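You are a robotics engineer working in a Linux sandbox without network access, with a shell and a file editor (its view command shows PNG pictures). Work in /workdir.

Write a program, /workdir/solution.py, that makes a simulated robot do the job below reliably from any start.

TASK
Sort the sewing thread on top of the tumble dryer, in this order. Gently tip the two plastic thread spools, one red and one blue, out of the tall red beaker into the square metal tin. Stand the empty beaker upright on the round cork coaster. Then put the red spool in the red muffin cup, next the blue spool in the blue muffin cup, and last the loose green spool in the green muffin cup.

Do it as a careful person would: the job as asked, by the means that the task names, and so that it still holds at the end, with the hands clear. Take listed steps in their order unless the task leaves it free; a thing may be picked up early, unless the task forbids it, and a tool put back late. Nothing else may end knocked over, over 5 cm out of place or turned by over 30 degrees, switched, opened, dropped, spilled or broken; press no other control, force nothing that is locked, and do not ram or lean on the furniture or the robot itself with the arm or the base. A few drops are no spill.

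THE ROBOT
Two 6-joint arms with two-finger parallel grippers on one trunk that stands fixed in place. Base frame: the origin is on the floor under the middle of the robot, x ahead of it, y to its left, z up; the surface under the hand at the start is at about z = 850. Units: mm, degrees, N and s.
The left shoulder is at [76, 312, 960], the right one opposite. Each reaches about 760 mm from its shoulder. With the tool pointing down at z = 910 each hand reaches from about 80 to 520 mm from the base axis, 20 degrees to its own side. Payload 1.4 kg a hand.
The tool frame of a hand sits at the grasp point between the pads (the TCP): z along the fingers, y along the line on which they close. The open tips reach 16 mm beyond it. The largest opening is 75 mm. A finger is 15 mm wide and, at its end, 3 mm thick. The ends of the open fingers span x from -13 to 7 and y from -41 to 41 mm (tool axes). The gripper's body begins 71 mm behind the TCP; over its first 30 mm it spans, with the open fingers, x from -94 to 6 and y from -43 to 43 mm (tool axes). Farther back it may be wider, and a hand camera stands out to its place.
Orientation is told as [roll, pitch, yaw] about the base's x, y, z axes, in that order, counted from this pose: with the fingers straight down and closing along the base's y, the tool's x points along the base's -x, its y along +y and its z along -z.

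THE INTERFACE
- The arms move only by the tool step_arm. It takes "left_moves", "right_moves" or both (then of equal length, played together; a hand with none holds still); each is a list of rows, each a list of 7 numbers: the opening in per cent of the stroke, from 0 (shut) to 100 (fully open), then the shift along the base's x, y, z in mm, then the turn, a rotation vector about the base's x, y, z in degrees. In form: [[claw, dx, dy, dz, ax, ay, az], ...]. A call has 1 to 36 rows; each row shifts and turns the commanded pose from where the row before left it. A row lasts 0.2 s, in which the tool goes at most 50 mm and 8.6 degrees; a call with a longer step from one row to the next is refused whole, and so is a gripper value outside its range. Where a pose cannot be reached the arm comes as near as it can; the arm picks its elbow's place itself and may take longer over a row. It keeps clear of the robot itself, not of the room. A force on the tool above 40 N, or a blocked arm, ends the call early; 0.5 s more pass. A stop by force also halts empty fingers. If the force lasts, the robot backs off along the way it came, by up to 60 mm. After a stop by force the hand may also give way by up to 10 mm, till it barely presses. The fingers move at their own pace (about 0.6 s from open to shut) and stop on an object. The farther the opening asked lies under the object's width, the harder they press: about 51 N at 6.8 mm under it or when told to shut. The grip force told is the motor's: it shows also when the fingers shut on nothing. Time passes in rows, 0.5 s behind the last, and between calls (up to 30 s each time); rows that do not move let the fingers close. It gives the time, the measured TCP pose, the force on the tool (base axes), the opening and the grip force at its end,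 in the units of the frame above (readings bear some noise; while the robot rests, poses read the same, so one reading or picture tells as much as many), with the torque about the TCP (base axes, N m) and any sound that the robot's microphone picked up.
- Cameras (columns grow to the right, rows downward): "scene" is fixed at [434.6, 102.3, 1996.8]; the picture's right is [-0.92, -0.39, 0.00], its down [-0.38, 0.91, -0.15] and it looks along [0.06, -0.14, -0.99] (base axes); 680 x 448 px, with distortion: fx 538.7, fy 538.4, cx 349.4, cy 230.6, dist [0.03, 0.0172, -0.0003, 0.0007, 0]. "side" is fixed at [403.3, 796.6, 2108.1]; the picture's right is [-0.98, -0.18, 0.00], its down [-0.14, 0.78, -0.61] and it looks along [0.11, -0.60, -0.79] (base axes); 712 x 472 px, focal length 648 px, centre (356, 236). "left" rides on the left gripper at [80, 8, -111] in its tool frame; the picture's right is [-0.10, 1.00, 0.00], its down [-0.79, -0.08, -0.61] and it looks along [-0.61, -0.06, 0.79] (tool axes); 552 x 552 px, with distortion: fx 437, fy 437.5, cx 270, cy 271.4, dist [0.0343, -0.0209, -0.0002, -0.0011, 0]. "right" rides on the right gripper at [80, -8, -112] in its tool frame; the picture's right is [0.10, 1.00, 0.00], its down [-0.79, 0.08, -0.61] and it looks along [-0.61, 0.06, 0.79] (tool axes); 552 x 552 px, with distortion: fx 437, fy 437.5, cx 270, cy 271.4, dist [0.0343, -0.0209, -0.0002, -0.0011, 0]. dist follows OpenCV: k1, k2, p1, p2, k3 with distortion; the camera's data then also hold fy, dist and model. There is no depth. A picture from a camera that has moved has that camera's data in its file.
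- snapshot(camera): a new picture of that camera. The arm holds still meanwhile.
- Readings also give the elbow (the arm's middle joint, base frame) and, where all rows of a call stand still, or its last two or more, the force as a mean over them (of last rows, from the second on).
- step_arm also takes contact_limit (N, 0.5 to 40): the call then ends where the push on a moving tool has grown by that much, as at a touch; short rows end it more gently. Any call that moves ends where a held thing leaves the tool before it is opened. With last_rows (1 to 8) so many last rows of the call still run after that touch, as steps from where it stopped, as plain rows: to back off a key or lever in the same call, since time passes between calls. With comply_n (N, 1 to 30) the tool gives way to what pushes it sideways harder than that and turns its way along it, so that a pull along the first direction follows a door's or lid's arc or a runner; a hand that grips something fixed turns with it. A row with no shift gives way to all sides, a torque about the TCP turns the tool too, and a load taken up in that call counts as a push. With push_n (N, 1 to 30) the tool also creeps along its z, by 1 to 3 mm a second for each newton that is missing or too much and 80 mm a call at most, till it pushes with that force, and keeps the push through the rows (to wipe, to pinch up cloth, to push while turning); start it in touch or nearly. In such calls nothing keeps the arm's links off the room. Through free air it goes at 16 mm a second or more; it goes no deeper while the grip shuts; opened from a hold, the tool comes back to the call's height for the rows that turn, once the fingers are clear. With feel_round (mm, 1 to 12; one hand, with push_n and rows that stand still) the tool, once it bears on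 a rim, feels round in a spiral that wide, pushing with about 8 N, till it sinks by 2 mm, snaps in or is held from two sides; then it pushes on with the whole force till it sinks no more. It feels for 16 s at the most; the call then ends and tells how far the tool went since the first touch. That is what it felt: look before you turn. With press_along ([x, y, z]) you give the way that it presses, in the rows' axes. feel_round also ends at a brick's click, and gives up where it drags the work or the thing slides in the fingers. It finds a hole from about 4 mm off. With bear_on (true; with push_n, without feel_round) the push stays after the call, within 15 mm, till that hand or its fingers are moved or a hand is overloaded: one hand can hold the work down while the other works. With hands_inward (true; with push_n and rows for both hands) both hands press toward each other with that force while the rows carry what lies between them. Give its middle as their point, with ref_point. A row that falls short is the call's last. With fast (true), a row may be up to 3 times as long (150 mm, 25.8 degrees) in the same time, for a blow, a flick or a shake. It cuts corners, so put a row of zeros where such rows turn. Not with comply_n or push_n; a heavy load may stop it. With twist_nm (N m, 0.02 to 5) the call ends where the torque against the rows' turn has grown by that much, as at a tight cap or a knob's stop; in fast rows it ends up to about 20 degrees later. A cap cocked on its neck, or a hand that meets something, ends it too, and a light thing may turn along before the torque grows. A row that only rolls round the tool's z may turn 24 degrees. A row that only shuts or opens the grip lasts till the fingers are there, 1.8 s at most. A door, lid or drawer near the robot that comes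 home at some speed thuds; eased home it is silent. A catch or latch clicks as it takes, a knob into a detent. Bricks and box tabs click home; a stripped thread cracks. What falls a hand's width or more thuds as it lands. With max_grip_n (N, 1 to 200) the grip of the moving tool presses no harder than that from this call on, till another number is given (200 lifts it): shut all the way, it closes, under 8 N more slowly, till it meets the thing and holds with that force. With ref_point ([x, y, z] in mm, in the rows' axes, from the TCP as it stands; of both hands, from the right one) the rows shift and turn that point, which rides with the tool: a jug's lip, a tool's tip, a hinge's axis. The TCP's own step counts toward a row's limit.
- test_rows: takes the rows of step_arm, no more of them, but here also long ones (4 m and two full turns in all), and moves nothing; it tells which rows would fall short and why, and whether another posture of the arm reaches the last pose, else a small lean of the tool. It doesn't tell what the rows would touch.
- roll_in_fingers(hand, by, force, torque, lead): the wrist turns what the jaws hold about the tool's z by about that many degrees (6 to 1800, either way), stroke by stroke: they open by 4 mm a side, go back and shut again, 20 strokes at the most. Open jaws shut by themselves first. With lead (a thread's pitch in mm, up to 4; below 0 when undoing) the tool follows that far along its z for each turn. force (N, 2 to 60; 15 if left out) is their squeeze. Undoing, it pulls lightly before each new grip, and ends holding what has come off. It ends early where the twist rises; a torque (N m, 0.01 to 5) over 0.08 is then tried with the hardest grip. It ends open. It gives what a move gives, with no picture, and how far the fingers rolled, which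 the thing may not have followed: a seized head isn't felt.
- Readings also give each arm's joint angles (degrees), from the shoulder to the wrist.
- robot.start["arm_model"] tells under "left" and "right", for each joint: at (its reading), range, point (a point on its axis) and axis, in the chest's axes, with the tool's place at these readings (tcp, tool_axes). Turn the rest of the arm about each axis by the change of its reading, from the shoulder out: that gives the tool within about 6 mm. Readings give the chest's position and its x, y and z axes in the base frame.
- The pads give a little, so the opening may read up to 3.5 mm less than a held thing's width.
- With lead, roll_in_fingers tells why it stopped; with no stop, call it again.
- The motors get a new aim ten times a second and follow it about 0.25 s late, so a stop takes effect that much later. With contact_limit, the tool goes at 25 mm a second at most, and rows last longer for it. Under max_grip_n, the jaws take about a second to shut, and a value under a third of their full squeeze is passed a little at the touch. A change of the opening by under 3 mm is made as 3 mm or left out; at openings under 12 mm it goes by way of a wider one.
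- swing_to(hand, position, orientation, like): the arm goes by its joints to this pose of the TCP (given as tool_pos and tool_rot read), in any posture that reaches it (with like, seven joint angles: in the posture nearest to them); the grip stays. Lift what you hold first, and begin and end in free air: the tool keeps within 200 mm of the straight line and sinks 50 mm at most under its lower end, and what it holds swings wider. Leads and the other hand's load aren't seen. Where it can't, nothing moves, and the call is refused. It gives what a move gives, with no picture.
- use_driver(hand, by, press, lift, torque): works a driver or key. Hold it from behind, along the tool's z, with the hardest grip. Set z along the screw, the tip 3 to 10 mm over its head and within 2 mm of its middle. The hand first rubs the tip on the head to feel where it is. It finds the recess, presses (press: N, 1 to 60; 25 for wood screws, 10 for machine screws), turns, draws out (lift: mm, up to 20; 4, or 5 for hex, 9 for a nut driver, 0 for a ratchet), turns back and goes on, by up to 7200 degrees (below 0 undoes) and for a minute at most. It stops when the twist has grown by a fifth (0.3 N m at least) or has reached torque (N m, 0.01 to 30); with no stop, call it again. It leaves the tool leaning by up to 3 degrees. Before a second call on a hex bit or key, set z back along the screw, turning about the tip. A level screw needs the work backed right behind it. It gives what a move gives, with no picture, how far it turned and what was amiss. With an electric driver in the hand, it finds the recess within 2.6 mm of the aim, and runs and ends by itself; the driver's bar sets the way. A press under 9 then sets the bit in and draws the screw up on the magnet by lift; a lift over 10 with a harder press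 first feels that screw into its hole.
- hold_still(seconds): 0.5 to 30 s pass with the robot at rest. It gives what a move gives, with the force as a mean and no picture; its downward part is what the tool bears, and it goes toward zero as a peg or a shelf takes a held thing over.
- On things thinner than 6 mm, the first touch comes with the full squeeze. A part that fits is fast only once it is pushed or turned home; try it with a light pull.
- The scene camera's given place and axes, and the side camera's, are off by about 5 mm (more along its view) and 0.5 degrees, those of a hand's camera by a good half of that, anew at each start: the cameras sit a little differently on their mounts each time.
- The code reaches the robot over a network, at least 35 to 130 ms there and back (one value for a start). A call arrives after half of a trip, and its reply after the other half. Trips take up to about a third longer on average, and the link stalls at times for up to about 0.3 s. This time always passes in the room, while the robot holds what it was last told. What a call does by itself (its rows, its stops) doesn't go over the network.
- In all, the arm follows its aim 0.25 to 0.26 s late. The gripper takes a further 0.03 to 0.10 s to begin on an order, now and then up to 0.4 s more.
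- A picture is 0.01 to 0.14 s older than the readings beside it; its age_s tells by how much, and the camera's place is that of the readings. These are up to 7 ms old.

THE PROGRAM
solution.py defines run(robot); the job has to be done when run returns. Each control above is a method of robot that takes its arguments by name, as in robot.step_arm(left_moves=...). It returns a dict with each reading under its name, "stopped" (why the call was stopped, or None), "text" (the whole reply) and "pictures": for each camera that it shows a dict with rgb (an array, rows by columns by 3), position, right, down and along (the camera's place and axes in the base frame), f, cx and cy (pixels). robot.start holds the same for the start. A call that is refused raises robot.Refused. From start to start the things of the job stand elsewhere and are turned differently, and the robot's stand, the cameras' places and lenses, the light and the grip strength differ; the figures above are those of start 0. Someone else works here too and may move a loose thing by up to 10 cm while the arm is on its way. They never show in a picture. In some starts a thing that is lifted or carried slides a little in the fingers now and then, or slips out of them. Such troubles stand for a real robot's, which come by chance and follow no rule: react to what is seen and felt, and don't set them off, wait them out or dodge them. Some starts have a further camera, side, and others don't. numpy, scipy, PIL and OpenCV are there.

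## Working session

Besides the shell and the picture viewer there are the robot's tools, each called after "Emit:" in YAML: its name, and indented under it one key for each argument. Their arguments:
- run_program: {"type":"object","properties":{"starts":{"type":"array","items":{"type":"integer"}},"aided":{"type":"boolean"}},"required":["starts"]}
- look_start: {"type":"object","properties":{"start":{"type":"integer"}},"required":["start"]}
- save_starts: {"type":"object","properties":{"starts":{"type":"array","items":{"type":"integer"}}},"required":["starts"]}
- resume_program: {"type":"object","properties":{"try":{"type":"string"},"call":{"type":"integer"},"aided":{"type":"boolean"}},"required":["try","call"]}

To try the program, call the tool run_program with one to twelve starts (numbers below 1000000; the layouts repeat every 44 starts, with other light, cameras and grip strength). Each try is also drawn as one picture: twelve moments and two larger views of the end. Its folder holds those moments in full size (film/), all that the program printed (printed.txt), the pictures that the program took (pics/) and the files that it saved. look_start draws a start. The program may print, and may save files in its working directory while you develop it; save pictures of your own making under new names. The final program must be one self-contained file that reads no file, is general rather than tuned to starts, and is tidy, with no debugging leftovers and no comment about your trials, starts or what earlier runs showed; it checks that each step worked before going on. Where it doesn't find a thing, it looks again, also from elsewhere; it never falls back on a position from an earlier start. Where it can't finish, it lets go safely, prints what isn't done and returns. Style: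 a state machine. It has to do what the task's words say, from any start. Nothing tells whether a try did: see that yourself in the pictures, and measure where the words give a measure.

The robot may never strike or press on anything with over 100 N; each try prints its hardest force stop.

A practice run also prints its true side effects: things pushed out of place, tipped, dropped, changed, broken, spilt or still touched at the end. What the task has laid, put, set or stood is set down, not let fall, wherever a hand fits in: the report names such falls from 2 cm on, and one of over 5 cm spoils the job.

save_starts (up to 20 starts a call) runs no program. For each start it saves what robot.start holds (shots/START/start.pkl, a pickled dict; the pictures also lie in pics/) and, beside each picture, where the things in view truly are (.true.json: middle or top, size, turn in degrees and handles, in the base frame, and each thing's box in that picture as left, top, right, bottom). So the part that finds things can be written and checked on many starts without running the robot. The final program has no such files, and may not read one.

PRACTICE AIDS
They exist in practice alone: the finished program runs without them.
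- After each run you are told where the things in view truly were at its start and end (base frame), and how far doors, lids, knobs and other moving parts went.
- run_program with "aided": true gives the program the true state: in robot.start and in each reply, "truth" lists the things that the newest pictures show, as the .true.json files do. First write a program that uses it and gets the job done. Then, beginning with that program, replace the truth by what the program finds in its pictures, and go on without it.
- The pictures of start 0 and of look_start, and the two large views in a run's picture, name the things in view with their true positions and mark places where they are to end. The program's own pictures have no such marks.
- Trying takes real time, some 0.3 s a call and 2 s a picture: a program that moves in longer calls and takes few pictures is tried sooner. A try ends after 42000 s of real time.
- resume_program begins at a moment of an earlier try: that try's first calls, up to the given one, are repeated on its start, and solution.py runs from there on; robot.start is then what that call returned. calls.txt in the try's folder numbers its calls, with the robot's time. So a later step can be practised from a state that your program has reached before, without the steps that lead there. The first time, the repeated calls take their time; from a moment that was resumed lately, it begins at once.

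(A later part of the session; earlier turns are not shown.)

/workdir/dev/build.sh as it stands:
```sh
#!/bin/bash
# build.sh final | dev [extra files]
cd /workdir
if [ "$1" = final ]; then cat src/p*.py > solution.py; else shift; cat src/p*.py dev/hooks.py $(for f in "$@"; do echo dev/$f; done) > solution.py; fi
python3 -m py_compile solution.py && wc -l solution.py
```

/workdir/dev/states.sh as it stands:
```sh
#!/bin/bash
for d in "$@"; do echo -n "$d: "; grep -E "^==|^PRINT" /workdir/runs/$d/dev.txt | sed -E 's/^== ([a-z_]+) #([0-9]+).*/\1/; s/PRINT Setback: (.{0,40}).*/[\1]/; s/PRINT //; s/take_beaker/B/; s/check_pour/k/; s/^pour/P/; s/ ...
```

```bash
cd /workdir && dev/build.sh final && cd dev && (timeout 560 python3 mock.py 0 11 23 26 34 2 > m1.txt 2>&1 &  timeout 560 python3 mock.py 35 42 43 7 14 39 > m2.txt 2>&1; wait; cat m1.txt m2.txt | cut -c1-250)
```

```text
1926 solution.py
Done.
0 DBPStFtpctFtpctpcR. ['lip 13 [-7. -6.] flow -113', 'r d0 z32', 'b d1 z31', 'g d0 z31'] tin 0 calls 101 looks 51 t 242 cpu 17
Done.
11 DBPStpctFtpctpcR. ['lip 15 [-30.  -9.] flow -107', 'r d0 z31', 'b d0 z32', 'g d0 z32'] tin 0 calls 95 looks 49 t 217 cpu 23
Done.
23 DBPStFtpctFtpctpcR. ['lip 15 [-31.  -3.] flow -106', 'r d0 z31', 'b d0 z32', 'g d10 z37'] tin 0 calls 101 looks 51 t 237 cpu 54
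Done.
26 DBPStFtpctFtpctpcR. ['lip 13 [21.  7.] flow -109', 'r d0 z35', 'b d2 z31', 'g d2 z46'] tin 0 calls 104 looks 51 t 256 cpu 52
Done.
34 DBPStpctFtpctpcR. ['lip 15 [24.  1.] flow -105', 'r d0 z31', 'b d0 z31', 'g d2 z52'] tin 0 calls 96 looks 49 t 233 cpu 28
Done.
2 BPStpctpctpc. ['lip 13 [-32.  -7.] flow -113', 'r d1 z30', 'b d0 z31', 'g d1 z37'] tin 0 calls 70 looks 37 t 167 cpu 8
Done.
35 DBPStpctpctpcR. ['lip 17 [-12. -25.] flow -95', 'r d0 z31', 'b d1 z31', 'g d2 z31'] tin 0 calls 87 looks 47 t 210 cpu 9
Done.
42 DBPStFtpctFtpctpcR. ['lip 17 [28. -0.] flow -93', 'r d0 z32', 'b d0 z31', 'g d1 z34'] tin 0 calls 102 looks 52 t 243 cpu 38
Done.
43 DBPStFtpctpctpcR. ['lip 13 [-4. 32.] flow -107', 'r d0 z32', 'b d0 z32', 'g d2 z33'] tin 0 calls 94 looks 49 t 220 cpu 27
Done.
7 BPStFtpctpctpc. ['lip 14 [ 9. 22.] flow 38', 'r d0 z31', 'b d0 z32', 'g d0 z32'] tin 0 calls 77 looks 39 t 180 cpu 15
Done.
14 BPStpctpctpc. ['lip 24 [ 30. -25.] flow 40', 'r d0 z32', 'b d0 z31', 'g d1 z34'] tin 0 calls 70 looks 37 t 161 cpu 8
Done.
39 BPStFtpctFtpctpc. ['lip 13 [  6. -17.] flow -104', 'r d0 z31', 'b d0 z31', 'g d2 z48'] tin 0 calls 84 looks 41 t 191 cpu 24
```

```bash
cd /workdir && dev/build.sh dev && cat dev/hooks.py | head -80
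```

```text
2010 solution.py


# ---- development hooks ----
import pickle, time, copy, traceback
np.set_printoptions(suppress=True, precision=1, linewidth=200)
LOG = []
LINES = []
def say(*a):
    LINES.append(' '.join(str(x) for x in a))
    open('dev.txt', 'a').write(LINES[-1] + '\n')
_print = print
def print(*a):
    _print(*a); say('PRINT', *a)
def things_of(T): return T['things'] if isinstance(T, dict) else T or []
class Recorder:
    def __init__(s, robot):
        s.r = robot; s.start = robot.start; s.Refused = robot.Refused; s.n = 0; s.truth = robot.start.get('truth'); s.last = robot.start; s.known = {}
        s.watch(s.truth)
    def watch(s, T):
        for t in things_of(T):
            if not any(k in t['name'] for k in ('spool', 'beaker', 'coaster', 'tin', 'muffin')): continue
            old = s.known.setdefault(t['name'], []); c = np.array(t['centre'])
            if not any(norm(c - o) < 3.5 for o in old):
                old.append(c)
                if s.n: say('      true', t['name'].split()[-1], c.astype(int), 'yaw', t.get('yaw'), 'tilt', t.get('tilt'))
    def __getattr__(s, name):
        def call(**kw):
            if s.n > 1500: raise RuntimeError('too long')
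            r = getattr(s.r, name)(**kw); s.n += 1
            if r.get('truth') is not None: s.truth = r['truth']; s.watch(s.truth)
            if 'time_s' in r: s.last = r
            LOG.append(('call', s.n, name, kw, r))
            snd = [l[:150] for l in r.get('text', '').split('\n') if 'sound' in l.lower() or 'heard' in l.lower()]
            if snd or r.get('stopped'): say('  #%d' % s.n, 'STOP' if r.get('stopped') else '', r.get('stopped') or '', *snd)
            return r
        return call
def state_of(sc, arms):
    return dict(belief=copy.deepcopy(sc.belief.__dict__), things={t.name: dict(t.__dict__) for t in sc.things},
                other=copy.deepcopy({k: getattr(sc, k) for k in ('mounts', 'last_joints', 'mount_known', 'counter_edge')}),
                arms={h: dict(copy.deepcopy({k: v for k, v in a.__dict__.items() if k not in ('robot', 'scene', 'held')}), held=a.held.name if a.held else None) for h, a in arms.items()})
SHORT = lambda t: ''.join(w[0] for w in t.name.split()) if ' ' in t.name else t.name[:3]
_look = Job.look
def look(self, camera):
    st = state_of(self.scene, self.arms); arm = self.arms.get(camera); seen = []
    if arm: pre, hold = arm.pose, arm.hold
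    before = {t: self.scene.spot(t).copy() for t in self.scene.things if t.located}
    try: seen = _look(self, camera)
    finally: LOG.append(('look', self.robot.n, camera, st, state_of(self.scene, self.arms), [t.name for t in seen]))
    def d(t):
        mv = 99 if t not in before else norm(self.scene.spot(t) - before[t])
        return SHORT(t) + ('' if mv < 2.5 else ('+new' if t not in before else '+%.0f' % mv) + str(self.scene.belief[t.name].round().astype(int))) + ('S' if t.kind == 'spool' and t.colour != 'green' and not t.lying else '')
    j = step_between(pre, arm.pose) if arm else np.zeros(6)
    say('  #%d %s:' % (self.robot.n, camera), *map(d, seen), *['MISSING-' + SHORT(t) for t in self.scene.things if t.missing], ('jump %s' % j[:3]) if norm(j[:3]) > 2 else '',
        ('hold %s' % step_between(hold, arm.hold)) if arm and arm.held and arm.hold is not hold else '')
    return seen
Job.look = look
_go = Job.go_in
def go_in(self, arm, m):
    n = self.robot.n; r = _go(self, arm, m); z = m.pose[:3, 2]
    say('  #%d in(%d)' % (self.robot.n, self.robot.n - n), origin(m.pose), 'head %.0f pitch %.0f lean %.0f' % (np.degrees(np.arctan2(z[1], z[0])), tilt(m.pose) - 90, np.degrees(np.arcsin(m.pose[2, 1]))),
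        'gap', m.gap and round(m.gap), 'room %.1f merit %.1f' % (m.room, m.merit), 'miss', origin(arm.pose) - origin(m.pose)); return r
Job.go_in = go_in
_close = Arm.close
def close(self, force):
    _close(self, force); say('  #%d close gap %.1f force %s' % (self.robot.n, self.gap, self.robot.last[self.hand + '_finger_force']))
Arm.close = close
def _wrap(name):
    f = getattr(Job, name)
    def g(self):
        say('== %s #%d t=%s' % (name, self.robot.n, self.robot.last.get('time_s')))
        LOG.append(('state', self.robot.n, name, state_of(self.scene, self.arms), dict(poured=self.poured, sorted=set(self.sorted), tin_offset=self.tin_offset.copy())))
        return f(self)
    setattr(Job, name, g)
for _n in 'draw_tin take_beaker pour check_pour stand_beaker take_spool free_spool put_spool check_spool return_tin finish recover give_up'.split(): _wrap(_n)
def run(robot):
    t0 = time.time(); rec = Recorder(robot)
    try:
        job = Job(rec); job.run()
    except Exception:
        say(traceback.format_exc()); _print(LINES[-1][-600:])
```

Emit:
run_program:
  starts: [44,83,67,46,82,1001,2002,3003]
  aided: true

```text
start 44: the program ran to its end; ended at 320 s after 193 calls; force stops 0; side effects: none; picture: runs/016_start44/film.png
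truly, at the start (base frame, mm): plastic beaker middle [683.0, 176.0, 915.0], turned 0.0 degrees; square cake tin middle [748.0, -46.0, 875.0], turned -164.0 degrees; coaster middle [498.0, 152.0, 852.0], turned 145.0 degrees; thread spool middle [670.0, 176.0, 875.0], turned 8.0 degrees; silicone muffin cup middle [529.0, -240.0, 866.0], turned 0.0 degrees; thread spool middle [697.0, 176.0, 877.0], turned 7.0 degrees; silicone muffin cup middle [669.0, -227.0, 866.0], turned 155.0 degrees; thread spool middle [557.0, -337.0, 870.0], turned 27.0 degrees; silicone muffin cup middle [732.0, -341.0, 866.0], turned 17.0 degrees; tumble dryer start button middle [344.0, -325.0, 760.0], slid to -0.0 (shut 0.0, open 2.0); tumble dryer power button middle [344.0, -220.0, 760.0], slid to -0.0 (shut 0.0, open 2.0); washing machine soap drawer middle [447.0, -504.0, 770.0], slid to 0.0 (shut 0.0, open 200.0); tumble dryer program dial middle [336.0, -65.0, 776.0], turned to -0.0 degrees (shut 0.0, open 315.0); linen napkin middle [521.0, 471.0, 914.0], its own corners [[363.0, 294.0, 916.0], [686.0, 315.0, 915.0], [672.0, 637.0, 917.0], [349.0, 617.0, 915.0]], 100% lying open; gym towel middle [590.0, -560.0, 856.0], its own corners [[802.0, -637.0, 853.0], [802.0, -630.0, 859.0], [381.0, -630.0, 859.0], [381.0, -634.0, 853.0]], 52% lying open; laundry cabinet right drawer middle [504.0, 497.0, 778.0], slid to 0.0 (shut 0.0, open 370.0)
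truly, at the end (base frame, mm): plastic beaker middle [490.0, 155.0, 920.0], turned -60.0 degrees; square cake tin middle [746.0, -41.0, 875.0], turned -163.0 degrees; coaster middle [498.0, 152.0, 852.0], turned 145.0 degrees; thread spool middle [529.0, -240.0, 872.0], turned -83.0 degrees; silicone muffin cup middle [529.0, -240.0, 866.0], turned 0.0 degrees; thread spool middle [668.0, -228.0, 872.0], turned -83.0 degrees; silicone muffin cup middle [668.0, -228.0, 866.0], turned 154.0 degrees; thread spool middle [735.0, -343.0, 878.0], turned 73.0 degrees; silicone muffin cup middle [732.0, -341.0, 866.0], turned 17.0 degrees; linen napkin middle [521.0, 471.0, 914.0], its own corners [[363.0, 294.0, 916.0], [686.0, 315.0, 915.0], [672.0, 637.0, 917.0], [349.0, 617.0, 915.0]], 100% lying open; tumble dryer water tank middle [418.0, 118.0, 768.0], slid to 0.0 (shut 0.0, open 200.0); tumble dryer program dial middle [336.0, -65.0, 776.0], turned to -0.0 degrees (shut 0.0, open 315.0); washing machine soap drawer middle [447.0, -504.0, 770.0], slid to 0.0 (shut 0.0, open 200.0); laundry cabinet right drawer middle [504.0, 497.0, 778.0], slid to 0.0 (shut 0.0, open 370.0); gym towel middle [590.0, -560.0, 856.0], its own corners [[802.0, -637.0, 853.0], [802.0, -630.0, 859.0], [381.0, -630.0, 859.0], [381.0, -634.0, 853.0]], 52% lying open
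truly, parts that move: tumble dryer start button slides from 0 (shut) to 2 (open) mm: -0 at the start, -0 to -0 on the way, -0 at the end; tumble dryer power button slides from 0 (shut) to 2 (open) mm: -0 at the start, -0 to -0 on the way, -0 at the end; washing machine soap drawer slides from 0 (shut) to 200 (open) mm: 0 at the start, 0 to 0 on the way, 0 at the end; tumble dryer program dial turns from 0 (shut) to 315 (open) degrees: -0 at the start, -0 to -0 on the way, -0 at the end; laundry cabinet right drawer slides from 0 (shut) to 370 (open) mm: 0 at the start, 0 to 0 on the way, 0 at the end; tumble dryer water tank slides from 0 (shut) to 200 (open) mm: 0 at the start, 0 to 0 on the way, 0 at the end; iron heat dial turns from 0 (shut) to 270 (open) degrees: 0 at the start, 0 to 0 on the way, 0 at the end; washing machine program dial turns from 0 (shut) to 315 (open) degrees: -0 at the start, -0 to -0 on the way, -0 at the end
Done.
calls 193 robot time 319.4 real 1330 cpu 24

start 83: the program ran to its end; ended at 199 s after 125 calls; force stops 0; side effects: none; picture: runs/016_start83/film.png
truly, at the start (base frame, mm): plastic beaker middle [694.0, 232.0, 915.0], turned -29.0 degrees; square cake tin middle [574.0, 10.0, 875.0], turned 102.0 degrees; coaster middle [559.0, 228.0, 852.0], turned -100.0 degrees; thread spool middle [683.0, 239.0, 875.0], turned -21.0 degrees; silicone muffin cup middle [543.0, -205.0, 866.0], turned -84.0 degrees; thread spool middle [707.0, 225.0, 877.0], turned -22.0 degrees; silicone muffin cup middle [636.0, -190.0, 866.0], turned 0.0 degrees; thread spool middle [471.0, -285.0, 870.0], turned -58.0 degrees; silicone muffin cup middle [813.0, -263.0, 866.0], turned 67.0 degrees; tumble dryer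 start button middle [444.0, -275.0, 760.0], slid to -0.0 (shut 0.0, open 2.0); tumble dryer power button middle [444.0, -170.0, 760.0], slid to -0.0 (shut 0.0, open 2.0); washing machine soap drawer middle [547.0, -454.0, 770.0], slid to 0.0 (shut 0.0, open 200.0); tumble dryer water tank middle [518.0, 168.0, 768.0], slid to 0.0 (shut 0.0, open 200.0); tumble dryer program dial middle [436.0, -15.0, 776.0], turned to -0.0 degrees (shut 0.0, open 315.0); washing machine program dial middle [456.0, -635.0, 776.0], turned to -0.0 degrees (shut 0.0, open 315.0); gym towel middle [690.0, -510.0, 856.0], its own corners [[902.0, -587.0, 853.0], [902.0, -580.0, 859.0], [481.0, -580.0, 859.0], [481.0, -584.0, 853.0]], 52% lying open
truly, at the end (base frame, mm): plastic beaker middle [557.0, 230.0, 920.0], turned -51.0 degrees; square cake tin middle [574.0, 10.0, 875.0], turned 101.0 degrees; coaster middle [559.0, 228.0, 852.0], turned -100.0 degrees; thread spool middle [543.0, -205.0, 872.0], turned 180.0 degrees; silicone muffin cup middle [543.0, -205.0, 866.0], turned -85.0 degrees; thread spool middle [636.0, -191.0, 872.0], turned 132.0 degrees; silicone muffin cup middle [636.0, -190.0, 866.0], turned 1.0 degrees; thread spool middle [807.0, -261.0, 879.0], turned -64.0 degrees; silicone muffin cup middle [813.0, -263.0, 866.0], turned 67.0 degrees; tumble dryer start button middle [444.0, -275.0, 760.0], slid to -0.0 (shut 0.0, open 2.0); tumble dryer power button middle [444.0, -170.0, 760.0], slid to -0.0 (shut 0.0, open 2.0); tumble dryer water tank middle [518.0, 168.0, 768.0], slid to 0.0 (shut 0.0, open 200.0); washing machine soap drawer middle [547.0, -454.0, 770.0], slid to 0.0 (shut 0.0, open 200.0); tumble dryer program dial middle [436.0, -15.0, 776.0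], turned to -0.0 degrees (shut 0.0, open 315.0); linen napkin middle [621.0, 521.0, 914.0], its own corners [[463.0, 344.0, 916.0], [786.0, 365.0, 915.0], [772.0, 687.0, 917.0], [449.0, 667.0, 915.0]], 100% lying open
truly, parts that move: tumble dryer start button slides from 0 (shut) to 2 (open) mm: -0 at the start, -0 to -0 on the way, -0 at the end; tumble dryer power button slides from 0 (shut) to 2 (open) mm: -0 at the start, -0 to -0 on the way, -0 at the end; washing machine soap drawer slides from 0 (shut) to 200 (open) mm: 0 at the start, 0 to 0 on the way, 0 at the end; tumble dryer water tank slides from 0 (shut) to 200 (open) mm: 0 at the start, 0 to 0 on the way, 0 at the end; tumble dryer program dial turns from 0 (shut) to 315 (open) degrees: -0 at the start, -0 to -0 on the way, -0 at the end; washing machine program dial turns from 0 (shut) to 315 (open) degrees: -0 at the start, -0 to -0 on the way, -0 at the end; laundry cabinet right drawer slides from 0 (shut) to 370 (open) mm: 0 at the start, 0 to 0 on the way, 0 at the end; iron heat dial turns from 0 (shut) to 270 (open) degrees: 0 at the start, 0 to 0 on the way, 0 at the end
Done.
calls 125 robot time 198.3 real 811 cpu 13

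start 67: the program ran to its end; ended at 292 s after 171 calls; force stops 0; side effects: none; picture: runs/016_start67/film.png
truly, at the start (base frame, mm): plastic beaker middle [704.0, 296.0, 915.0], turned 97.0 degrees; square cake tin middle [691.0, 88.0, 875.0], turned 176.0 degrees; coaster middle [481.0, 211.0, 852.0], turned 132.0 degrees; thread spool middle [706.0, 283.0, 875.0], turned 105.0 degrees; silicone muffin cup middle [504.0, -140.0, 866.0], turned 0.0 degrees; thread spool middle [702.0, 310.0, 877.0], turned 104.0 degrees; silicone muffin cup middle [594.0, -140.0, 866.0], turned 0.0 degrees; thread spool middle [553.0, -214.0, 870.0], turned -122.0 degrees; silicone muffin cup middle [798.0, -214.0, 866.0], turned 79.0 degrees; tumble dryer start button middle [344.0, -225.0, 760.0], slid to -0.0 (shut 0.0, open 2.0); washing machine soap drawer middle [447.0, -404.0, 770.0], slid to 0.0 (shut 0.0, open 200.0); gym towel middle [590.0, -460.0, 856.0], its own corners [[802.0, -537.0, 853.0], [802.0, -530.0, 859.0], [381.0, -530.0, 859.0], [381.0, -534.0, 853.0]], 52% lying open; linen napkin middle [521.0, 571.0, 914.0], its own corners [[363.0, 394.0, 916.0], [686.0, 415.0, 915.0], [672.0, 737.0, 917.0], [349.0, 717.0, 915.0]], 100% lying open; laundry cabinet right drawer middle [504.0, 597.0, 778.0], slid to 0.0 (shut 0.0, open 370.0); washing machine program dial middle [356.0, -585.0, 776.0], turned to -0.0 degrees (shut 0.0, open 315.0); tumble dryer water tank middle [418.0, 218.0, 768.0], slid to 0.0 (shut 0.0, open 200.0)
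truly, at the end (base frame, mm): plastic beaker middle [481.0, 212.0, 920.0], turned 30.0 degrees; square cake tin middle [687.0, 94.0, 875.0], turned 177.0 degrees; coaster middle [481.0, 211.0, 852.0], turned 132.0 degrees; thread spool middle [501.0, -141.0, 875.0], turned -24.0 degrees; silicone muffin cup middle [504.0, -140.0, 866.0], turned 0.0 degrees; thread spool middle [593.0, -141.0, 875.0], turned 40.0 degrees; silicone muffin cup middle [594.0, -140.0, 866.0], turned 0.0 degrees; thread spool middle [788.0, -215.0, 879.0], turned -98.0 degrees; silicone muffin cup middle [798.0, -214.0, 866.0], turned 79.0 degrees; tumble dryer water tank middle [418.0, 218.0, 768.0], slid to 0.0 (shut 0.0, open 200.0); washing machine soap drawer middle [447.0, -404.0, 770.0], slid to 0.0 (shut 0.0, open 200.0); tumble dryer power button middle [344.0, -120.0, 760.0], slid to -0.0 (shut 0.0, open 2.0); tumble dryer program dial middle [336.0, 35.0, 776.0], turned to -0.0 degrees (shut 0.0, open 315.0); linen napkin middle [521.0, 571.0, 914.0], its own corners [[363.0, 394.0, 916.0], [686.0, 415.0, 915.0], [672.0, 737.0, 917.0], [349.0, 717.0, 915.0]], 100% lying open; gym towel middle [590.0, -460.0, 856.0], its own corners [[802.0, -537.0, 853.0], [802.0, -530.0, 859.0], [381.0, -530.0, 859.0], [381.0, -534.0, 853.0]], 52% lying open; washing machine program dial middle [356.0, -585.0, 776.0], turned to -0.0 degrees (shut 0.0, open 315.0)
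truly, parts that move: tumble dryer start button slides from 0 (shut) to 2 (open) mm: -0 at the start, -0 to -0 on the way, -0 at the end; washing machine soap drawer slides from 0 (shut) to 200 (open) mm: 0 at the start, 0 to 0 on the way, 0 at the end; laundry cabinet right drawer slides from 0 (shut) to 370 (open) mm: 0 at the start, 0 to 0 on the way, 0 at the end; washing machine program dial turns from 0 (shut) to 315 (open) degrees: -0 at the start, -0 to -0 on the way, -0 at the end; tumble dryer water tank slides from 0 (shut) to 200 (open) mm: 0 at the start, 0 to 0 on the way, 0 at the end; tumble dryer program dial turns from 0 (shut) to 315 (open) degrees: -0 at the start, -0 to -0 on the way, -0 at the end; tumble dryer power button slides from 0 (shut) to 2 (open) mm: -0 at the start, -0 to -0 on the way, -0 at the end; tumble dryer drum turns from 0 (shut) to 120 (open) degrees: 0 at the start, 0 to 0 on the way, 0 at the end
Done.
calls 171 robot time 290.9 real 1157 cpu 27

start 46: the program ran to its end; ended at 247 s after 140 calls; force stops 0; side effects: none; picture: runs/016_start46/film.png
truly, at the start (base frame, mm): plastic beaker middle [610.0, 214.0, 915.0], turned 61.0 degrees; square cake tin middle [473.0, -8.0, 875.0], turned -172.0 degrees; coaster middle [391.0, 180.0, 852.0], turned 82.0 degrees; thread spool middle [603.0, 203.0, 875.0], turned 56.0 degrees; silicone muffin cup middle [479.0, -190.0, 866.0], turned 0.0 degrees; thread spool middle [616.0, 226.0, 878.0], turned 56.0 degrees; silicone muffin cup middle [670.0, -161.0, 866.0], turned 150.0 degrees; thread spool middle [545.0, -265.0, 870.0], turned 132.0 degrees; silicone muffin cup middle [782.0, -207.0, 866.0], turned -50.0 degrees; tumble dryer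 water tank middle [418.0, 168.0, 768.0], slid to 0.0 (shut 0.0, open 200.0); tumble dryer start button middle [344.0, -275.0, 760.0], slid to -0.0 (shut 0.0, open 2.0); tumble dryer power button middle [344.0, -170.0, 760.0], slid to -0.0 (shut 0.0, open 2.0); washing machine soap drawer middle [447.0, -454.0, 770.0], slid to 0.0 (shut 0.0, open 200.0); tumble dryer program dial middle [336.0, -15.0, 776.0], turned to -0.0 degrees (shut 0.0, open 315.0); gym towel middle [590.0, -510.0, 856.0], its own corners [[802.0, -587.0, 853.0], [802.0, -580.0, 859.0], [381.0, -580.0, 859.0], [381.0, -584.0, 853.0]], 52% lying open; linen napkin middle [521.0, 521.0, 914.0], its own corners [[363.0, 344.0, 916.0], [686.0, 365.0, 915.0], [672.0, 687.0, 917.0], [349.0, 667.0, 915.0]], 100% lying open
truly, at the end (base frame, mm): plastic beaker middle [390.0, 181.0, 920.0], turned 25.0 degrees; square cake tin middle [473.0, -8.0, 875.0], turned -172.0 degrees; coaster middle [391.0, 180.0, 852.0], turned 82.0 degrees; thread spool middle [479.0, -189.0, 872.0], turned -52.0 degrees; silicone muffin cup middle [479.0, -189.0, 866.0], turned -1.0 degrees; thread spool middle [673.0, -161.0, 878.0], turned -69.0 degrees; silicone muffin cup middle [670.0, -161.0, 866.0], turned 150.0 degrees; thread spool middle [787.0, -207.0, 875.0], turned 60.0 degrees; silicone muffin cup middle [782.0, -207.0, 866.0], turned -50.0 degrees; tumble dryer water tank middle [418.0, 168.0, 768.0], slid to 0.0 (shut 0.0, open 200.0); linen napkin middle [521.0, 521.0, 914.0], its own corners [[363.0, 344.0, 916.0], [686.0, 365.0, 915.0], [672.0, 687.0, 917.0], [349.0, 667.0, 915.0]], 100% lying open; washing machine soap drawer middle [447.0, -454.0, 770.0], slid to 0.0 (shut 0.0, open 200.0); tumble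 dryer program dial middle [336.0, -15.0, 776.0], turned to -0.0 degrees (shut 0.0, open 315.0); gym towel middle [590.0, -510.0, 856.0], its own corners [[802.0, -587.0, 853.0], [802.0, -580.0, 859.0], [381.0, -580.0, 859.0], [381.0, -584.0, 853.0]], 52% lying open; laundry cabinet right drawer middle [504.0, 547.0, 778.0], slid to 0.0 (shut 0.0, open 370.0); washing machine program dial middle [356.0, -635.0, 776.0], turned to -0.0 degrees (shut 0.0, open 315.0)
truly, parts that move: tumble dryer water tank slides from 0 (shut) to 200 (open) mm: 0 at the start, 0 to 0 on the way, 0 at the end; tumble dryer start button slides from 0 (shut) to 2 (open) mm: -0 at the start, -0 to -0 on the way, -0 at the end; tumble dryer power button slides from 0 (shut) to 2 (open) mm: -0 at the start, -0 to -0 on the way, -0 at the end; washing machine soap drawer slides from 0 (shut) to 200 (open) mm: 0 at the start, 0 to 0 on the way, 0 at the end; tumble dryer program dial turns from 0 (shut) to 315 (open) degrees: -0 at the start, -0 to -0 on the way, -0 at the end; laundry cabinet right drawer slides from 0 (shut) to 370 (open) mm: 0 at the start, 0 to 0 on the way, 0 at the end; washing machine program dial turns from 0 (shut) to 315 (open) degrees: -0 at the start, -0 to -0 on the way, -0 at the end; tumble dryer door turns from 0 (shut) to 130 (open) degrees: 0 at the start, 0 to 0 on the way, 0 at the end
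Done.
calls 140 robot time 246.5 real 1077 cpu 15

start 82: the program ran to its end; ended at 427 s after 238 calls; force stops 1, the hardest at 40 N; side effects: none; picture: runs/016_start82/film.png
truly, at the start (base frame, mm): plastic beaker middle [749.0, 267.0, 915.0], turned -141.0 degrees; square cake tin middle [610.0, 44.0, 875.0], turned -170.0 degrees; coaster middle [520.0, 245.0, 852.0], turned 107.0 degrees; thread spool middle [759.0, 275.0, 875.0], turned -147.0 degrees; silicone muffin cup middle [582.0, -140.0, 866.0], turned 0.0 degrees; silicone muffin cup middle [692.0, -138.0, 866.0], turned -105.0 degrees; thread spool middle [647.0, -243.0, 870.0], turned 17.0 degrees; silicone muffin cup middle [818.0, -188.0, 866.0], turned -139.0 degrees; tumble dryer water tank middle [418.0, 218.0, 768.0], slid to 0.0 (shut 0.0, open 200.0); tumble dryer start button middle [344.0, -225.0, 760.0], slid to -0.0 (shut 0.0, open 2.0); washing machine soap drawer middle [447.0, -404.0, 770.0], slid to 0.0 (shut 0.0, open 200.0); tumble dryer program dial middle [336.0, 35.0, 776.0], turned to -0.0 degrees (shut 0.0, open 315.0); tumble dryer power button middle [344.0, -120.0, 760.0], slid to -0.0 (shut 0.0, open 2.0); gym towel middle [590.0, -460.0, 856.0], its own corners [[802.0, -537.0, 853.0], [802.0, -530.0, 859.0], [381.0, -530.0, 859.0], [381.0, -534.0, 853.0]], 52% lying open; washing machine program dial middle [356.0, -585.0, 776.0], turned to -0.0 degrees (shut 0.0, open 315.0); linen napkin middle [521.0, 571.0, 914.0], its own corners [[363.0, 394.0, 916.0], [686.0, 415.0, 915.0], [672.0, 737.0, 917.0], [349.0, 717.0, 915.0]], 100% lying open
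truly, at the end (base frame, mm): plastic beaker middle [514.0, 244.0, 920.0], turned -178.0 degrees; square cake tin middle [601.0, 39.0, 875.0], turned -171.0 degrees; coaster middle [520.0, 245.0, 852.0], turned 107.0 degrees; thread spool middle [581.0, -140.0, 874.0], turned 136.0 degrees; silicone muffin cup middle [582.0, -140.0, 866.0], turned 0.0 degrees; thread spool middle [696.0, -135.0, 878.0], turned 159.0 degrees; silicone muffin cup middle [692.0, -138.0, 866.0], turned -105.0 degrees; thread spool middle [824.0, -187.0, 875.0], turned 65.0 degrees; silicone muffin cup middle [818.0, -188.0, 866.0], turned -139.0 degrees; tumble dryer start button middle [344.0, -225.0, 760.0], slid to -0.0 (shut 0.0, open 2.0); tumble dryer water tank middle [418.0, 218.0, 768.0], slid to 0.0 (shut 0.0, open 200.0); washing machine soap drawer middle [447.0, -404.0, 770.0], slid to 0.0 (shut 0.0, open 200.0); tumble dryer power button middle [344.0, -120.0, 760.0], slid to -0.0 (shut 0.0, open 2.0); linen napkin middle [521.0, 571.0, 914.0], its own corners [[363.0, 394.0, 916.0], [686.0, 415.0, 915.0], [672.0, 737.0, 917.0], [349.0, 717.0, 915.0]], 100% lying open; tumble dryer program dial middle [336.0, 35.0, 776.0], turned to -0.0 degrees (shut 0.0, open 315.0); gym towel middle [590.0, -460.0, 856.0], its own corners [[802.0, -537.0, 853.0], [802.0, -530.0, 859.0], [381.0, -530.0, 859.0], [381.0, -534.0, 853.0]], 52% lying open
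truly, parts that move: tumble dryer water tank slides from 0 (shut) to 200 (open) mm: 0 at the start, 0 to 0 on the way, 0 at the end; tumble dryer start button slides from 0 (shut) to 2 (open) mm: -0 at the start, -0 to -0 on the way, -0 at the end; washing machine soap drawer slides from 0 (shut) to 200 (open) mm: 0 at the start, 0 to 0 on the way, 0 at the end; tumble dryer program dial turns from 0 (shut) to 315 (open) degrees: -0 at the start, -0 to -0 on the way, -0 at the end; tumble dryer power button slides from 0 (shut) to 2 (open) mm: -0 at the start, -0 to -0 on the way, -0 at the end; washing machine program dial turns from 0 (shut) to 315 (open) degrees: -0 at the start, -0 to -0 on the way, -0 at the end; laundry cabinet right drawer slides from 0 (shut) to 370 (open) mm: 0 at the start, 0 to 0 on the way, 0 at the end; iron heat dial turns from 0 (shut) to 270 (open) degrees: 0 at the start, 0 to 0 on the way, 0 at the end
Setback: the right arm stopped: stopped in row 21 (right hand): the force on the tool passed its limit at 40 N (the readings are from after the stop); the commanded pose is now the measured one
Done.
calls 238 robot time 425.7 real 1639 cpu 39

start 1001: the program ran to its end; ended at 271 s after 152 calls; force stops 0; side effects: none; picture: runs/016_start1001/film.png
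truly, at the start (base frame, mm): plastic beaker middle [645.0, 182.0, 915.0], turned -111.0 degrees; square cake tin middle [601.0, -42.0, 875.0], turned -90.0 degrees; coaster middle [495.0, 240.0, 852.0], turned -89.0 degrees; thread spool middle [649.0, 194.0, 875.0], turned -103.0 degrees; silicone muffin cup middle [460.0, -223.0, 866.0], turned 0.0 degrees; thread spool middle [639.0, 169.0, 877.0], turned -104.0 degrees; silicone muffin cup middle [550.0, -223.0, 866.0], turned 0.0 degrees; thread spool middle [442.0, -294.0, 870.0], turned 128.0 degrees; silicone muffin cup middle [669.0, -287.0, 866.0], turned -134.0 degrees; tumble dryer start button middle [394.0, -275.0, 760.0], slid to -0.0 (shut 0.0, open 2.0); tumble dryer power button middle [394.0, -170.0, 760.0], slid to -0.0 (shut 0.0, open 2.0); washing machine soap drawer middle [497.0, -454.0, 770.0], slid to 0.0 (shut 0.0, open 200.0); tumble dryer water tank middle [468.0, 168.0, 768.0], slid to 0.0 (shut 0.0, open 200.0); tumble dryer program dial middle [386.0, -15.0, 776.0], turned to -0.0 degrees (shut 0.0, open 315.0); gym towel middle [640.0, -510.0, 856.0], its own corners [[852.0, -587.0, 853.0], [852.0, -580.0, 859.0], [431.0, -580.0, 859.0], [431.0, -584.0, 853.0]], 52% lying open; linen napkin middle [571.0, 521.0, 914.0], its own corners [[413.0, 344.0, 916.0], [736.0, 365.0, 915.0], [722.0, 687.0, 917.0], [399.0, 667.0, 915.0]], 100% lying open
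truly, at the end (base frame, mm): plastic beaker middle [498.0, 240.0, 920.0], turned -102.0 degrees; square cake tin middle [598.0, -41.0, 875.0], turned -91.0 degrees; coaster middle [495.0, 240.0, 852.0], turned -89.0 degrees; thread spool middle [460.0, -223.0, 873.0], turned 105.0 degrees; silicone muffin cup middle [460.0, -223.0, 866.0], turned 0.0 degrees; thread spool middle [550.0, -222.0, 873.0], turned 121.0 degrees; silicone muffin cup middle [550.0, -223.0, 866.0], turned 0.0 degrees; thread spool middle [670.0, -286.0, 875.0], turned 98.0 degrees; silicone muffin cup middle [669.0, -287.0, 866.0], turned -134.0 degrees; tumble dryer power button middle [394.0, -170.0, 760.0], slid to -0.0 (shut 0.0, open 2.0); tumble dryer water tank middle [468.0, 168.0, 768.0], slid to 0.0 (shut 0.0, open 200.0); washing machine soap drawer middle [497.0, -454.0, 770.0], slid to 0.0 (shut 0.0, open 200.0); linen napkin middle [571.0, 521.0, 914.0], its own corners [[413.0, 344.0, 916.0], [736.0, 365.0, 915.0], [722.0, 687.0, 917.0], [399.0, 667.0, 915.0]], 100% lying open; tumble dryer program dial middle [386.0, -15.0, 776.0], turned to -0.0 degrees (shut 0.0, open 315.0); washing machine program dial middle [406.0, -635.0, 776.0], turned to -0.0 degrees (shut 0.0, open 315.0)
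truly, parts that move: tumble dryer start button slides from 0 (shut) to 2 (open) mm: -0 at the start, -0 to -0 on the way, -0 at the end; tumble dryer power button slides from 0 (shut) to 2 (open) mm: -0 at the start, -0 to -0 on the way, -0 at the end; washing machine soap drawer slides from 0 (shut) to 200 (open) mm: 0 at the start, 0 to 0 on the way, 0 at the end; tumble dryer water tank slides from 0 (shut) to 200 (open) mm: 0 at the start, 0 to 0 on the way, 0 at the end; tumble dryer program dial turns from 0 (shut) to 315 (open) degrees: -0 at the start, -0 to -0 on the way, -0 at the end; washing machine program dial turns from 0 (shut) to 315 (open) degrees: -0 at the start, -0 to -0 on the way, -0 at the end; laundry cabinet right drawer slides from 0 (shut) to 370 (open) mm: 0 at the start, 0 to 0 on the way, 0 at the end
Done.
calls 152 robot time 270.6 real 1068 cpu 25

start 2002: the program ran to its end; ended at 238 s after 143 calls; force stops 0; side effects: none; picture: runs/016_start2002/film.png
truly, at the start (base frame, mm): plastic beaker middle [669.0, 188.0, 915.0], turned -66.0 degrees; square cake tin middle [535.0, 0.0, 875.0], turned -92.0 degrees; coaster middle [543.0, 180.0, 852.0], turned 170.0 degrees; thread spool middle [664.0, 200.0, 875.0], turned -58.0 degrees; silicone muffin cup middle [499.0, -166.0, 866.0], turned 110.0 degrees; thread spool middle [675.0, 175.0, 877.0], turned -59.0 degrees; silicone muffin cup middle [618.0, -162.0, 866.0], turned -17.0 degrees; thread spool middle [502.0, -274.0, 870.0], turned -9.0 degrees; silicone muffin cup middle [671.0, -325.0, 866.0], turned 140.0 degrees; tumble dryer start button middle [444.0, -325.0, 760.0], slid to -0.0 (shut 0.0, open 2.0); tumble dryer power button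 middle [444.0, -220.0, 760.0], slid to -0.0 (shut 0.0, open 2.0); tumble dryer program dial middle [436.0, -65.0, 776.0], turned to -0.0 degrees (shut 0.0, open 315.0); washing machine soap drawer middle [547.0, -504.0, 770.0], slid to 0.0 (shut 0.0, open 200.0); tumble dryer water tank middle [518.0, 118.0, 768.0], slid to 0.0 (shut 0.0, open 200.0); linen napkin middle [621.0, 471.0, 914.0], its own corners [[463.0, 294.0, 916.0], [786.0, 315.0, 915.0], [772.0, 637.0, 917.0], [449.0, 617.0, 915.0]], 100% lying open; laundry cabinet right drawer middle [604.0, 497.0, 778.0], slid to 0.0 (shut 0.0, open 370.0)
truly, at the end (base frame, mm): plastic beaker middle [540.0, 177.0, 920.0], turned -81.0 degrees; square cake tin middle [535.0, 0.0, 875.0], turned -92.0 degrees; coaster middle [543.0, 180.0, 852.0], turned 170.0 degrees; thread spool middle [502.0, -163.0, 875.0], turned 2.0 degrees; silicone muffin cup middle [499.0, -166.0, 866.0], turned 110.0 degrees; thread spool middle [619.0, -162.0, 872.0], turned -102.0 degrees; silicone muffin cup middle [619.0, -162.0, 866.0], turned -17.0 degrees; thread spool middle [675.0, -326.0, 875.0], turned 45.0 degrees; silicone muffin cup middle [671.0, -325.0, 866.0], turned 140.0 degrees; tumble dryer start button middle [444.0, -325.0, 760.0], slid to -0.0 (shut 0.0, open 2.0); tumble dryer power button middle [444.0, -220.0, 760.0], slid to -0.0 (shut 0.0, open 2.0); tumble dryer program dial middle [436.0, -65.0, 776.0], turned to -0.0 degrees (shut 0.0, open 315.0); linen napkin middle [621.0, 471.0, 914.0], its own corners [[463.0, 294.0, 916.0], [786.0, 315.0, 915.0], [772.0, 637.0, 917.0], [449.0, 617.0, 915.0]], 100% lying open; tumble dryer water tank middle [518.0, 118.0, 768.0], slid to 0.0 (shut 0.0, open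 200.0); washing machine soap drawer middle [547.0, -504.0, 770.0], slid to 0.0 (shut 0.0, open 200.0)
truly, parts that move: tumble dryer start button slides from 0 (shut) to 2 (open) mm: -0 at the start, -0 to -0 on the way, -0 at the end; tumble dryer power button slides from 0 (shut) to 2 (open) mm: -0 at the start, -0 to -0 on the way, -0 at the end; tumble dryer program dial turns from 0 (shut) to 315 (open) degrees: -0 at the start, -0 to -0 on the way, -0 at the end; washing machine soap drawer slides from 0 (shut) to 200 (open) mm: 0 at the start, 0 to 0 on the way, 0 at the end; tumble dryer water tank slides from 0 (shut) to 200 (open) mm: 0 at the start, 0 to 0 on the way, 0 at the end; laundry cabinet right drawer slides from 0 (shut) to 370 (open) mm: 0 at the start, 0 to 0 on the way, 0 at the end; washing machine program dial turns from 0 (shut) to 315 (open) degrees: -0 at the start, -0 to -0 on the way, -0 at the end; tumble dryer door turns from 0 (shut) to 130 (open) degrees: 0 at the start, 0 to 0 on the way, 0 at the end
Done.
calls 143 robot time 237.3 real 956 cpu 15

start 3003: the program ran to its end; ended at 310 s after 181 calls; force stops 0; side effects: none; picture: runs/016_start3003/film.png
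truly, at the start (base frame, mm): plastic beaker middle [654.0, 234.0, 915.0], turned -76.0 degrees; square cake tin middle [700.0, 20.0, 875.0], turned -163.0 degrees; coaster middle [482.0, 203.0, 852.0], turned -135.0 degrees; thread spool middle [651.0, 246.0, 875.0], turned -82.0 degrees; silicone muffin cup middle [452.0, -205.0, 866.0], turned 58.0 degrees; thread spool middle [657.0, 221.0, 878.0], turned -81.0 degrees; silicone muffin cup middle [611.0, -190.0, 866.0], turned 0.0 degrees; thread spool middle [450.0, -305.0, 870.0], turned -176.0 degrees; silicone muffin cup middle [663.0, -279.0, 866.0], turned 45.0 degrees; tumble dryer start button middle [344.0, -275.0, 760.0], slid to -0.0 (shut 0.0, open 2.0); tumble dryer power button middle [344.0, -170.0, 760.0], slid to -0.0 (shut 0.0, open 2.0); washing machine soap drawer middle [447.0, -454.0, 770.0], slid to 0.0 (shut 0.0, open 200.0); linen napkin middle [521.0, 521.0, 914.0], its own corners [[363.0, 344.0, 916.0], [686.0, 365.0, 915.0], [672.0, 687.0, 917.0], [349.0, 667.0, 915.0]], 100% lying open; gym towel middle [590.0, -510.0, 856.0], its own corners [[802.0, -587.0, 853.0], [802.0, -580.0, 859.0], [381.0, -580.0, 859.0], [381.0, -584.0, 853.0]], 52% lying open; tumble dryer program dial middle [336.0, -15.0, 776.0], turned to -0.0 degrees (shut 0.0, open 315.0); laundry cabinet right drawer middle [504.0, 547.0, 778.0], slid to 0.0 (shut 0.0, open 370.0)
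truly, at the end (base frame, mm): plastic beaker middle [483.0, 202.0, 920.0], turned -109.0 degrees; square cake tin middle [698.0, 15.0, 875.0], turned -162.0 degrees; coaster middle [482.0, 203.0, 852.0], turned -135.0 degrees; thread spool middle [453.0, -206.0, 875.0], turned -4.0 degrees; silicone muffin cup middle [452.0, -205.0, 866.0], turned 59.0 degrees; thread spool middle [611.0, -191.0, 873.0], turned -116.0 degrees; silicone muffin cup middle [611.0, -191.0, 866.0], turned 2.0 degrees; thread spool middle [665.0, -279.0, 875.0], turned -143.0 degrees; silicone muffin cup middle [663.0, -279.0, 866.0], turned 45.0 degrees; tumble dryer water tank middle [418.0, 168.0, 768.0], slid to 0.0 (shut 0.0, open 200.0); linen napkin middle [521.0, 521.0, 914.0], its own corners [[363.0, 344.0, 916.0], [686.0, 365.0, 915.0], [672.0, 687.0, 917.0], [349.0, 667.0, 915.0]], 100% lying open; washing machine soap drawer middle [447.0, -454.0, 770.0], slid to 0.0 (shut 0.0, open 200.0); tumble dryer program dial middle [336.0, -15.0, 776.0], turned to -0.0 degrees (shut 0.0, open 315.0); gym towel middle [590.0, -510.0, 856.0], its own corners [[802.0, -587.0, 853.0], [802.0, -580.0, 859.0], [381.0, -580.0, 859.0], [381.0, -584.0, 853.0]], 52% lying open; washing machine program dial middle [356.0, -635.0, 776.0], turned to -0.0 degrees (shut 0.0, open 315.0)
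truly, parts that move: tumble dryer start button slides from 0 (shut) to 2 (open) mm: -0 at the start, -0 to -0 on the way, -0 at the end; tumble dryer power button slides from 0 (shut) to 2 (open) mm: -0 at the start, -0 to -0 on the way, -0 at the end; washing machine soap drawer slides from 0 (shut) to 200 (open) mm: 0 at the start, 0 to 0 on the way, 0 at the end; tumble dryer program dial turns from 0 (shut) to 315 (open) degrees: -0 at the start, -0 to -0 on the way, -0 at the end; laundry cabinet right drawer slides from 0 (shut) to 370 (open) mm: 0 at the start, 0 to 0 on the way, 0 at the end; tumble dryer water tank slides from 0 (shut) to 200 (open) mm: 0 at the start, 0 to 0 on the way, 0 at the end; washing machine program dial turns from 0 (shut) to 315 (open) degrees: -0 at the start, -0 to -0 on the way, -0 at the end; iron heat dial turns from 0 (shut) to 270 (open) degrees: 0 at the start, 0 to 0 on the way, 0 at the end
Done.
calls 181 robot time 308.9 real 1208 cpu 26
```

```bash
cd /workdir && dev/states.sh 016_start44 016_start83 016_start67 016_start46 016_start82 016_start1001 016_start2002 016_start3003; cat runs/016_start82/dev.txt | cut -c1-200 | sed -n 1,400p | grep -nE "STOP|Setback|==|true spool|thud" | head -120
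```

```text
016_start44: DBPkPkStpctFtpctpcR.Done.
016_start83: BPkStpctpctpc.Done.
016_start67: DBPkStpctFtpctpcR.Done.
016_start46: BPkPkStpctpctpc.Done.
016_start82: BPkStFtpctFtFtFtFDtpctp[the right arm stopped: stopped in row 21]!pcR.Done.
016_start1001: BPkStFtpctFtFtpctpc.Done.
016_start2002: BPkStpctFtpctpc.Done.
016_start3003: DBPkStFtpctFtpctpcR.Done.
5:== take_beaker #8 t=9.7
9:      true spool [763 274 875] yaw -151.0 tilt 0
14:      true spool [762 274 894] yaw -152.0 tilt 3
16:== pour #20 t=27.2
18:      true spool [574 122 947] yaw -165.0 tilt 41
22:      true spool [618 138 933] yaw 176.0 tilt 107
24:      true spool [584 -34 868] yaw 144.0 tilt 90
27:== check_pour #29 t=52.8
29:      true spool [552 -32 868] yaw 150.0 tilt 90
31:== stand_beaker #31 t=59.2
40:== take_spool #44 t=78.4
43:== free_spool #48 t=85.4
45:      true spool [586 -31 868] yaw 148.0 tilt 90
47:      true spool [595 -11 868] yaw 161.0 tilt 90
48:== take_spool #59 t=114.7
52:      true spool [600 -14 868] yaw 156.0 tilt 90
54:      true spool [594 -17 915] yaw 156.0 tilt 90
56:== put_spool #73 t=142.2
57:      true spool [ 585 -140  916] yaw 160.0 tilt 92
59:      true spool [ 583 -144  915] yaw 161.0 tilt 92
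60:      true spool [ 582 -144  896] yaw 161.0 tilt 92
61:      true spool [ 583 -145  884] yaw 160.0 tilt 92
63:      true spool [ 581 -140  874] yaw 136.0 tilt 72
64:== check_spool #81 t=157.2
68:== take_spool #85 t=159.7
70:== free_spool #87 t=162.5
74:== take_spool #98 t=187.9
76:== free_spool #100 t=192.2
79:      true spool [549 -28 868] yaw 150.0 tilt 90
81:== take_spool #110 t=209.9
83:== free_spool #112 t=214.6
87:== take_spool #128 t=247.1
89:== free_spool #130 t=251.2
90:== draw_tin #130 t=251.2
96:      true spool [478 -27 868] yaw 152.0 tilt 90
101:== take_spool #146 t=278.4
107:      true spool [474 -29 917] yaw 147.0 tilt 90
109:== put_spool #163 t=308.3
110:      true spool [ 690 -134  901] yaw 156.0 tilt 129
111:      true spool [ 692 -133  911] yaw 157.0 tilt 131
112:      true spool [ 692 -133  915] yaw 157.0 tilt 131
114:      true spool [ 695 -135  921] yaw 156.0 tilt 131
115:      true spool [ 694 -136  892] yaw 156.0 tilt 130
116:      true spool [ 696 -136  901] yaw 156.0 tilt 131
117:      true spool [ 696 -138  898] yaw 155.0 tilt 130
118:      true spool [ 694 -136  878] yaw 156.0 tilt 129
119:      true spool [ 695 -134  884] yaw 157.0 tilt 130
121:== check_spool #178 t=331.2
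125:== take_spool #182 t=334.4
130:      true spool [ 649 -241  932] yaw 17.0 tilt 1
132:== put_spool #194 t=354.0
133:      true spool [ 775 -196  929] yaw 33.0 tilt 30
134:  #195 STOP stopped in row 21 (right hand): the force on the tool passed its limit at 40 N (the readings are from after the stop); the commanded pose is now the measured one
135:PRINT Setback: the right arm stopped: stopped in row 21 (right hand): the force on the tool passed its limit at 40 N (the readings are from after the stop); the commanded pose is now the measured one
136:== recover #195 t=359.1
137:      true spool [ 776 -196  924] yaw 33.0 tilt 29
138:      true spool [ 756 -197  992] yaw 34.0 tilt 31
139:      true spool [ 292 -291 1042] yaw 38.0 tilt 7
140:      true spool [ 286 -292 1019] yaw 38.0 tilt 4
145:== put_spool #205 t=373.7
146:      true spool [ 811 -192  933] yaw 69.0 tilt 49
148:      true spool [ 815 -190  932] yaw 70.0 tilt 50
149:      true spool [ 814 -189  903] yaw 69.0 tilt 49
150:      true spool [ 818 -189  905] yaw 69.0 tilt 51
151:      true spool [ 820 -188  918] yaw 69.0 tilt 52
152:      true spool [ 816 -187  897] yaw 70.0 tilt 50
154:      true spool [ 824 -187  875] yaw 65.0 tilt 0
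155:== check_spool #216 t=395.9
159:== return_tin #220 t=398.1
168:== finish #235 t=425.7
```

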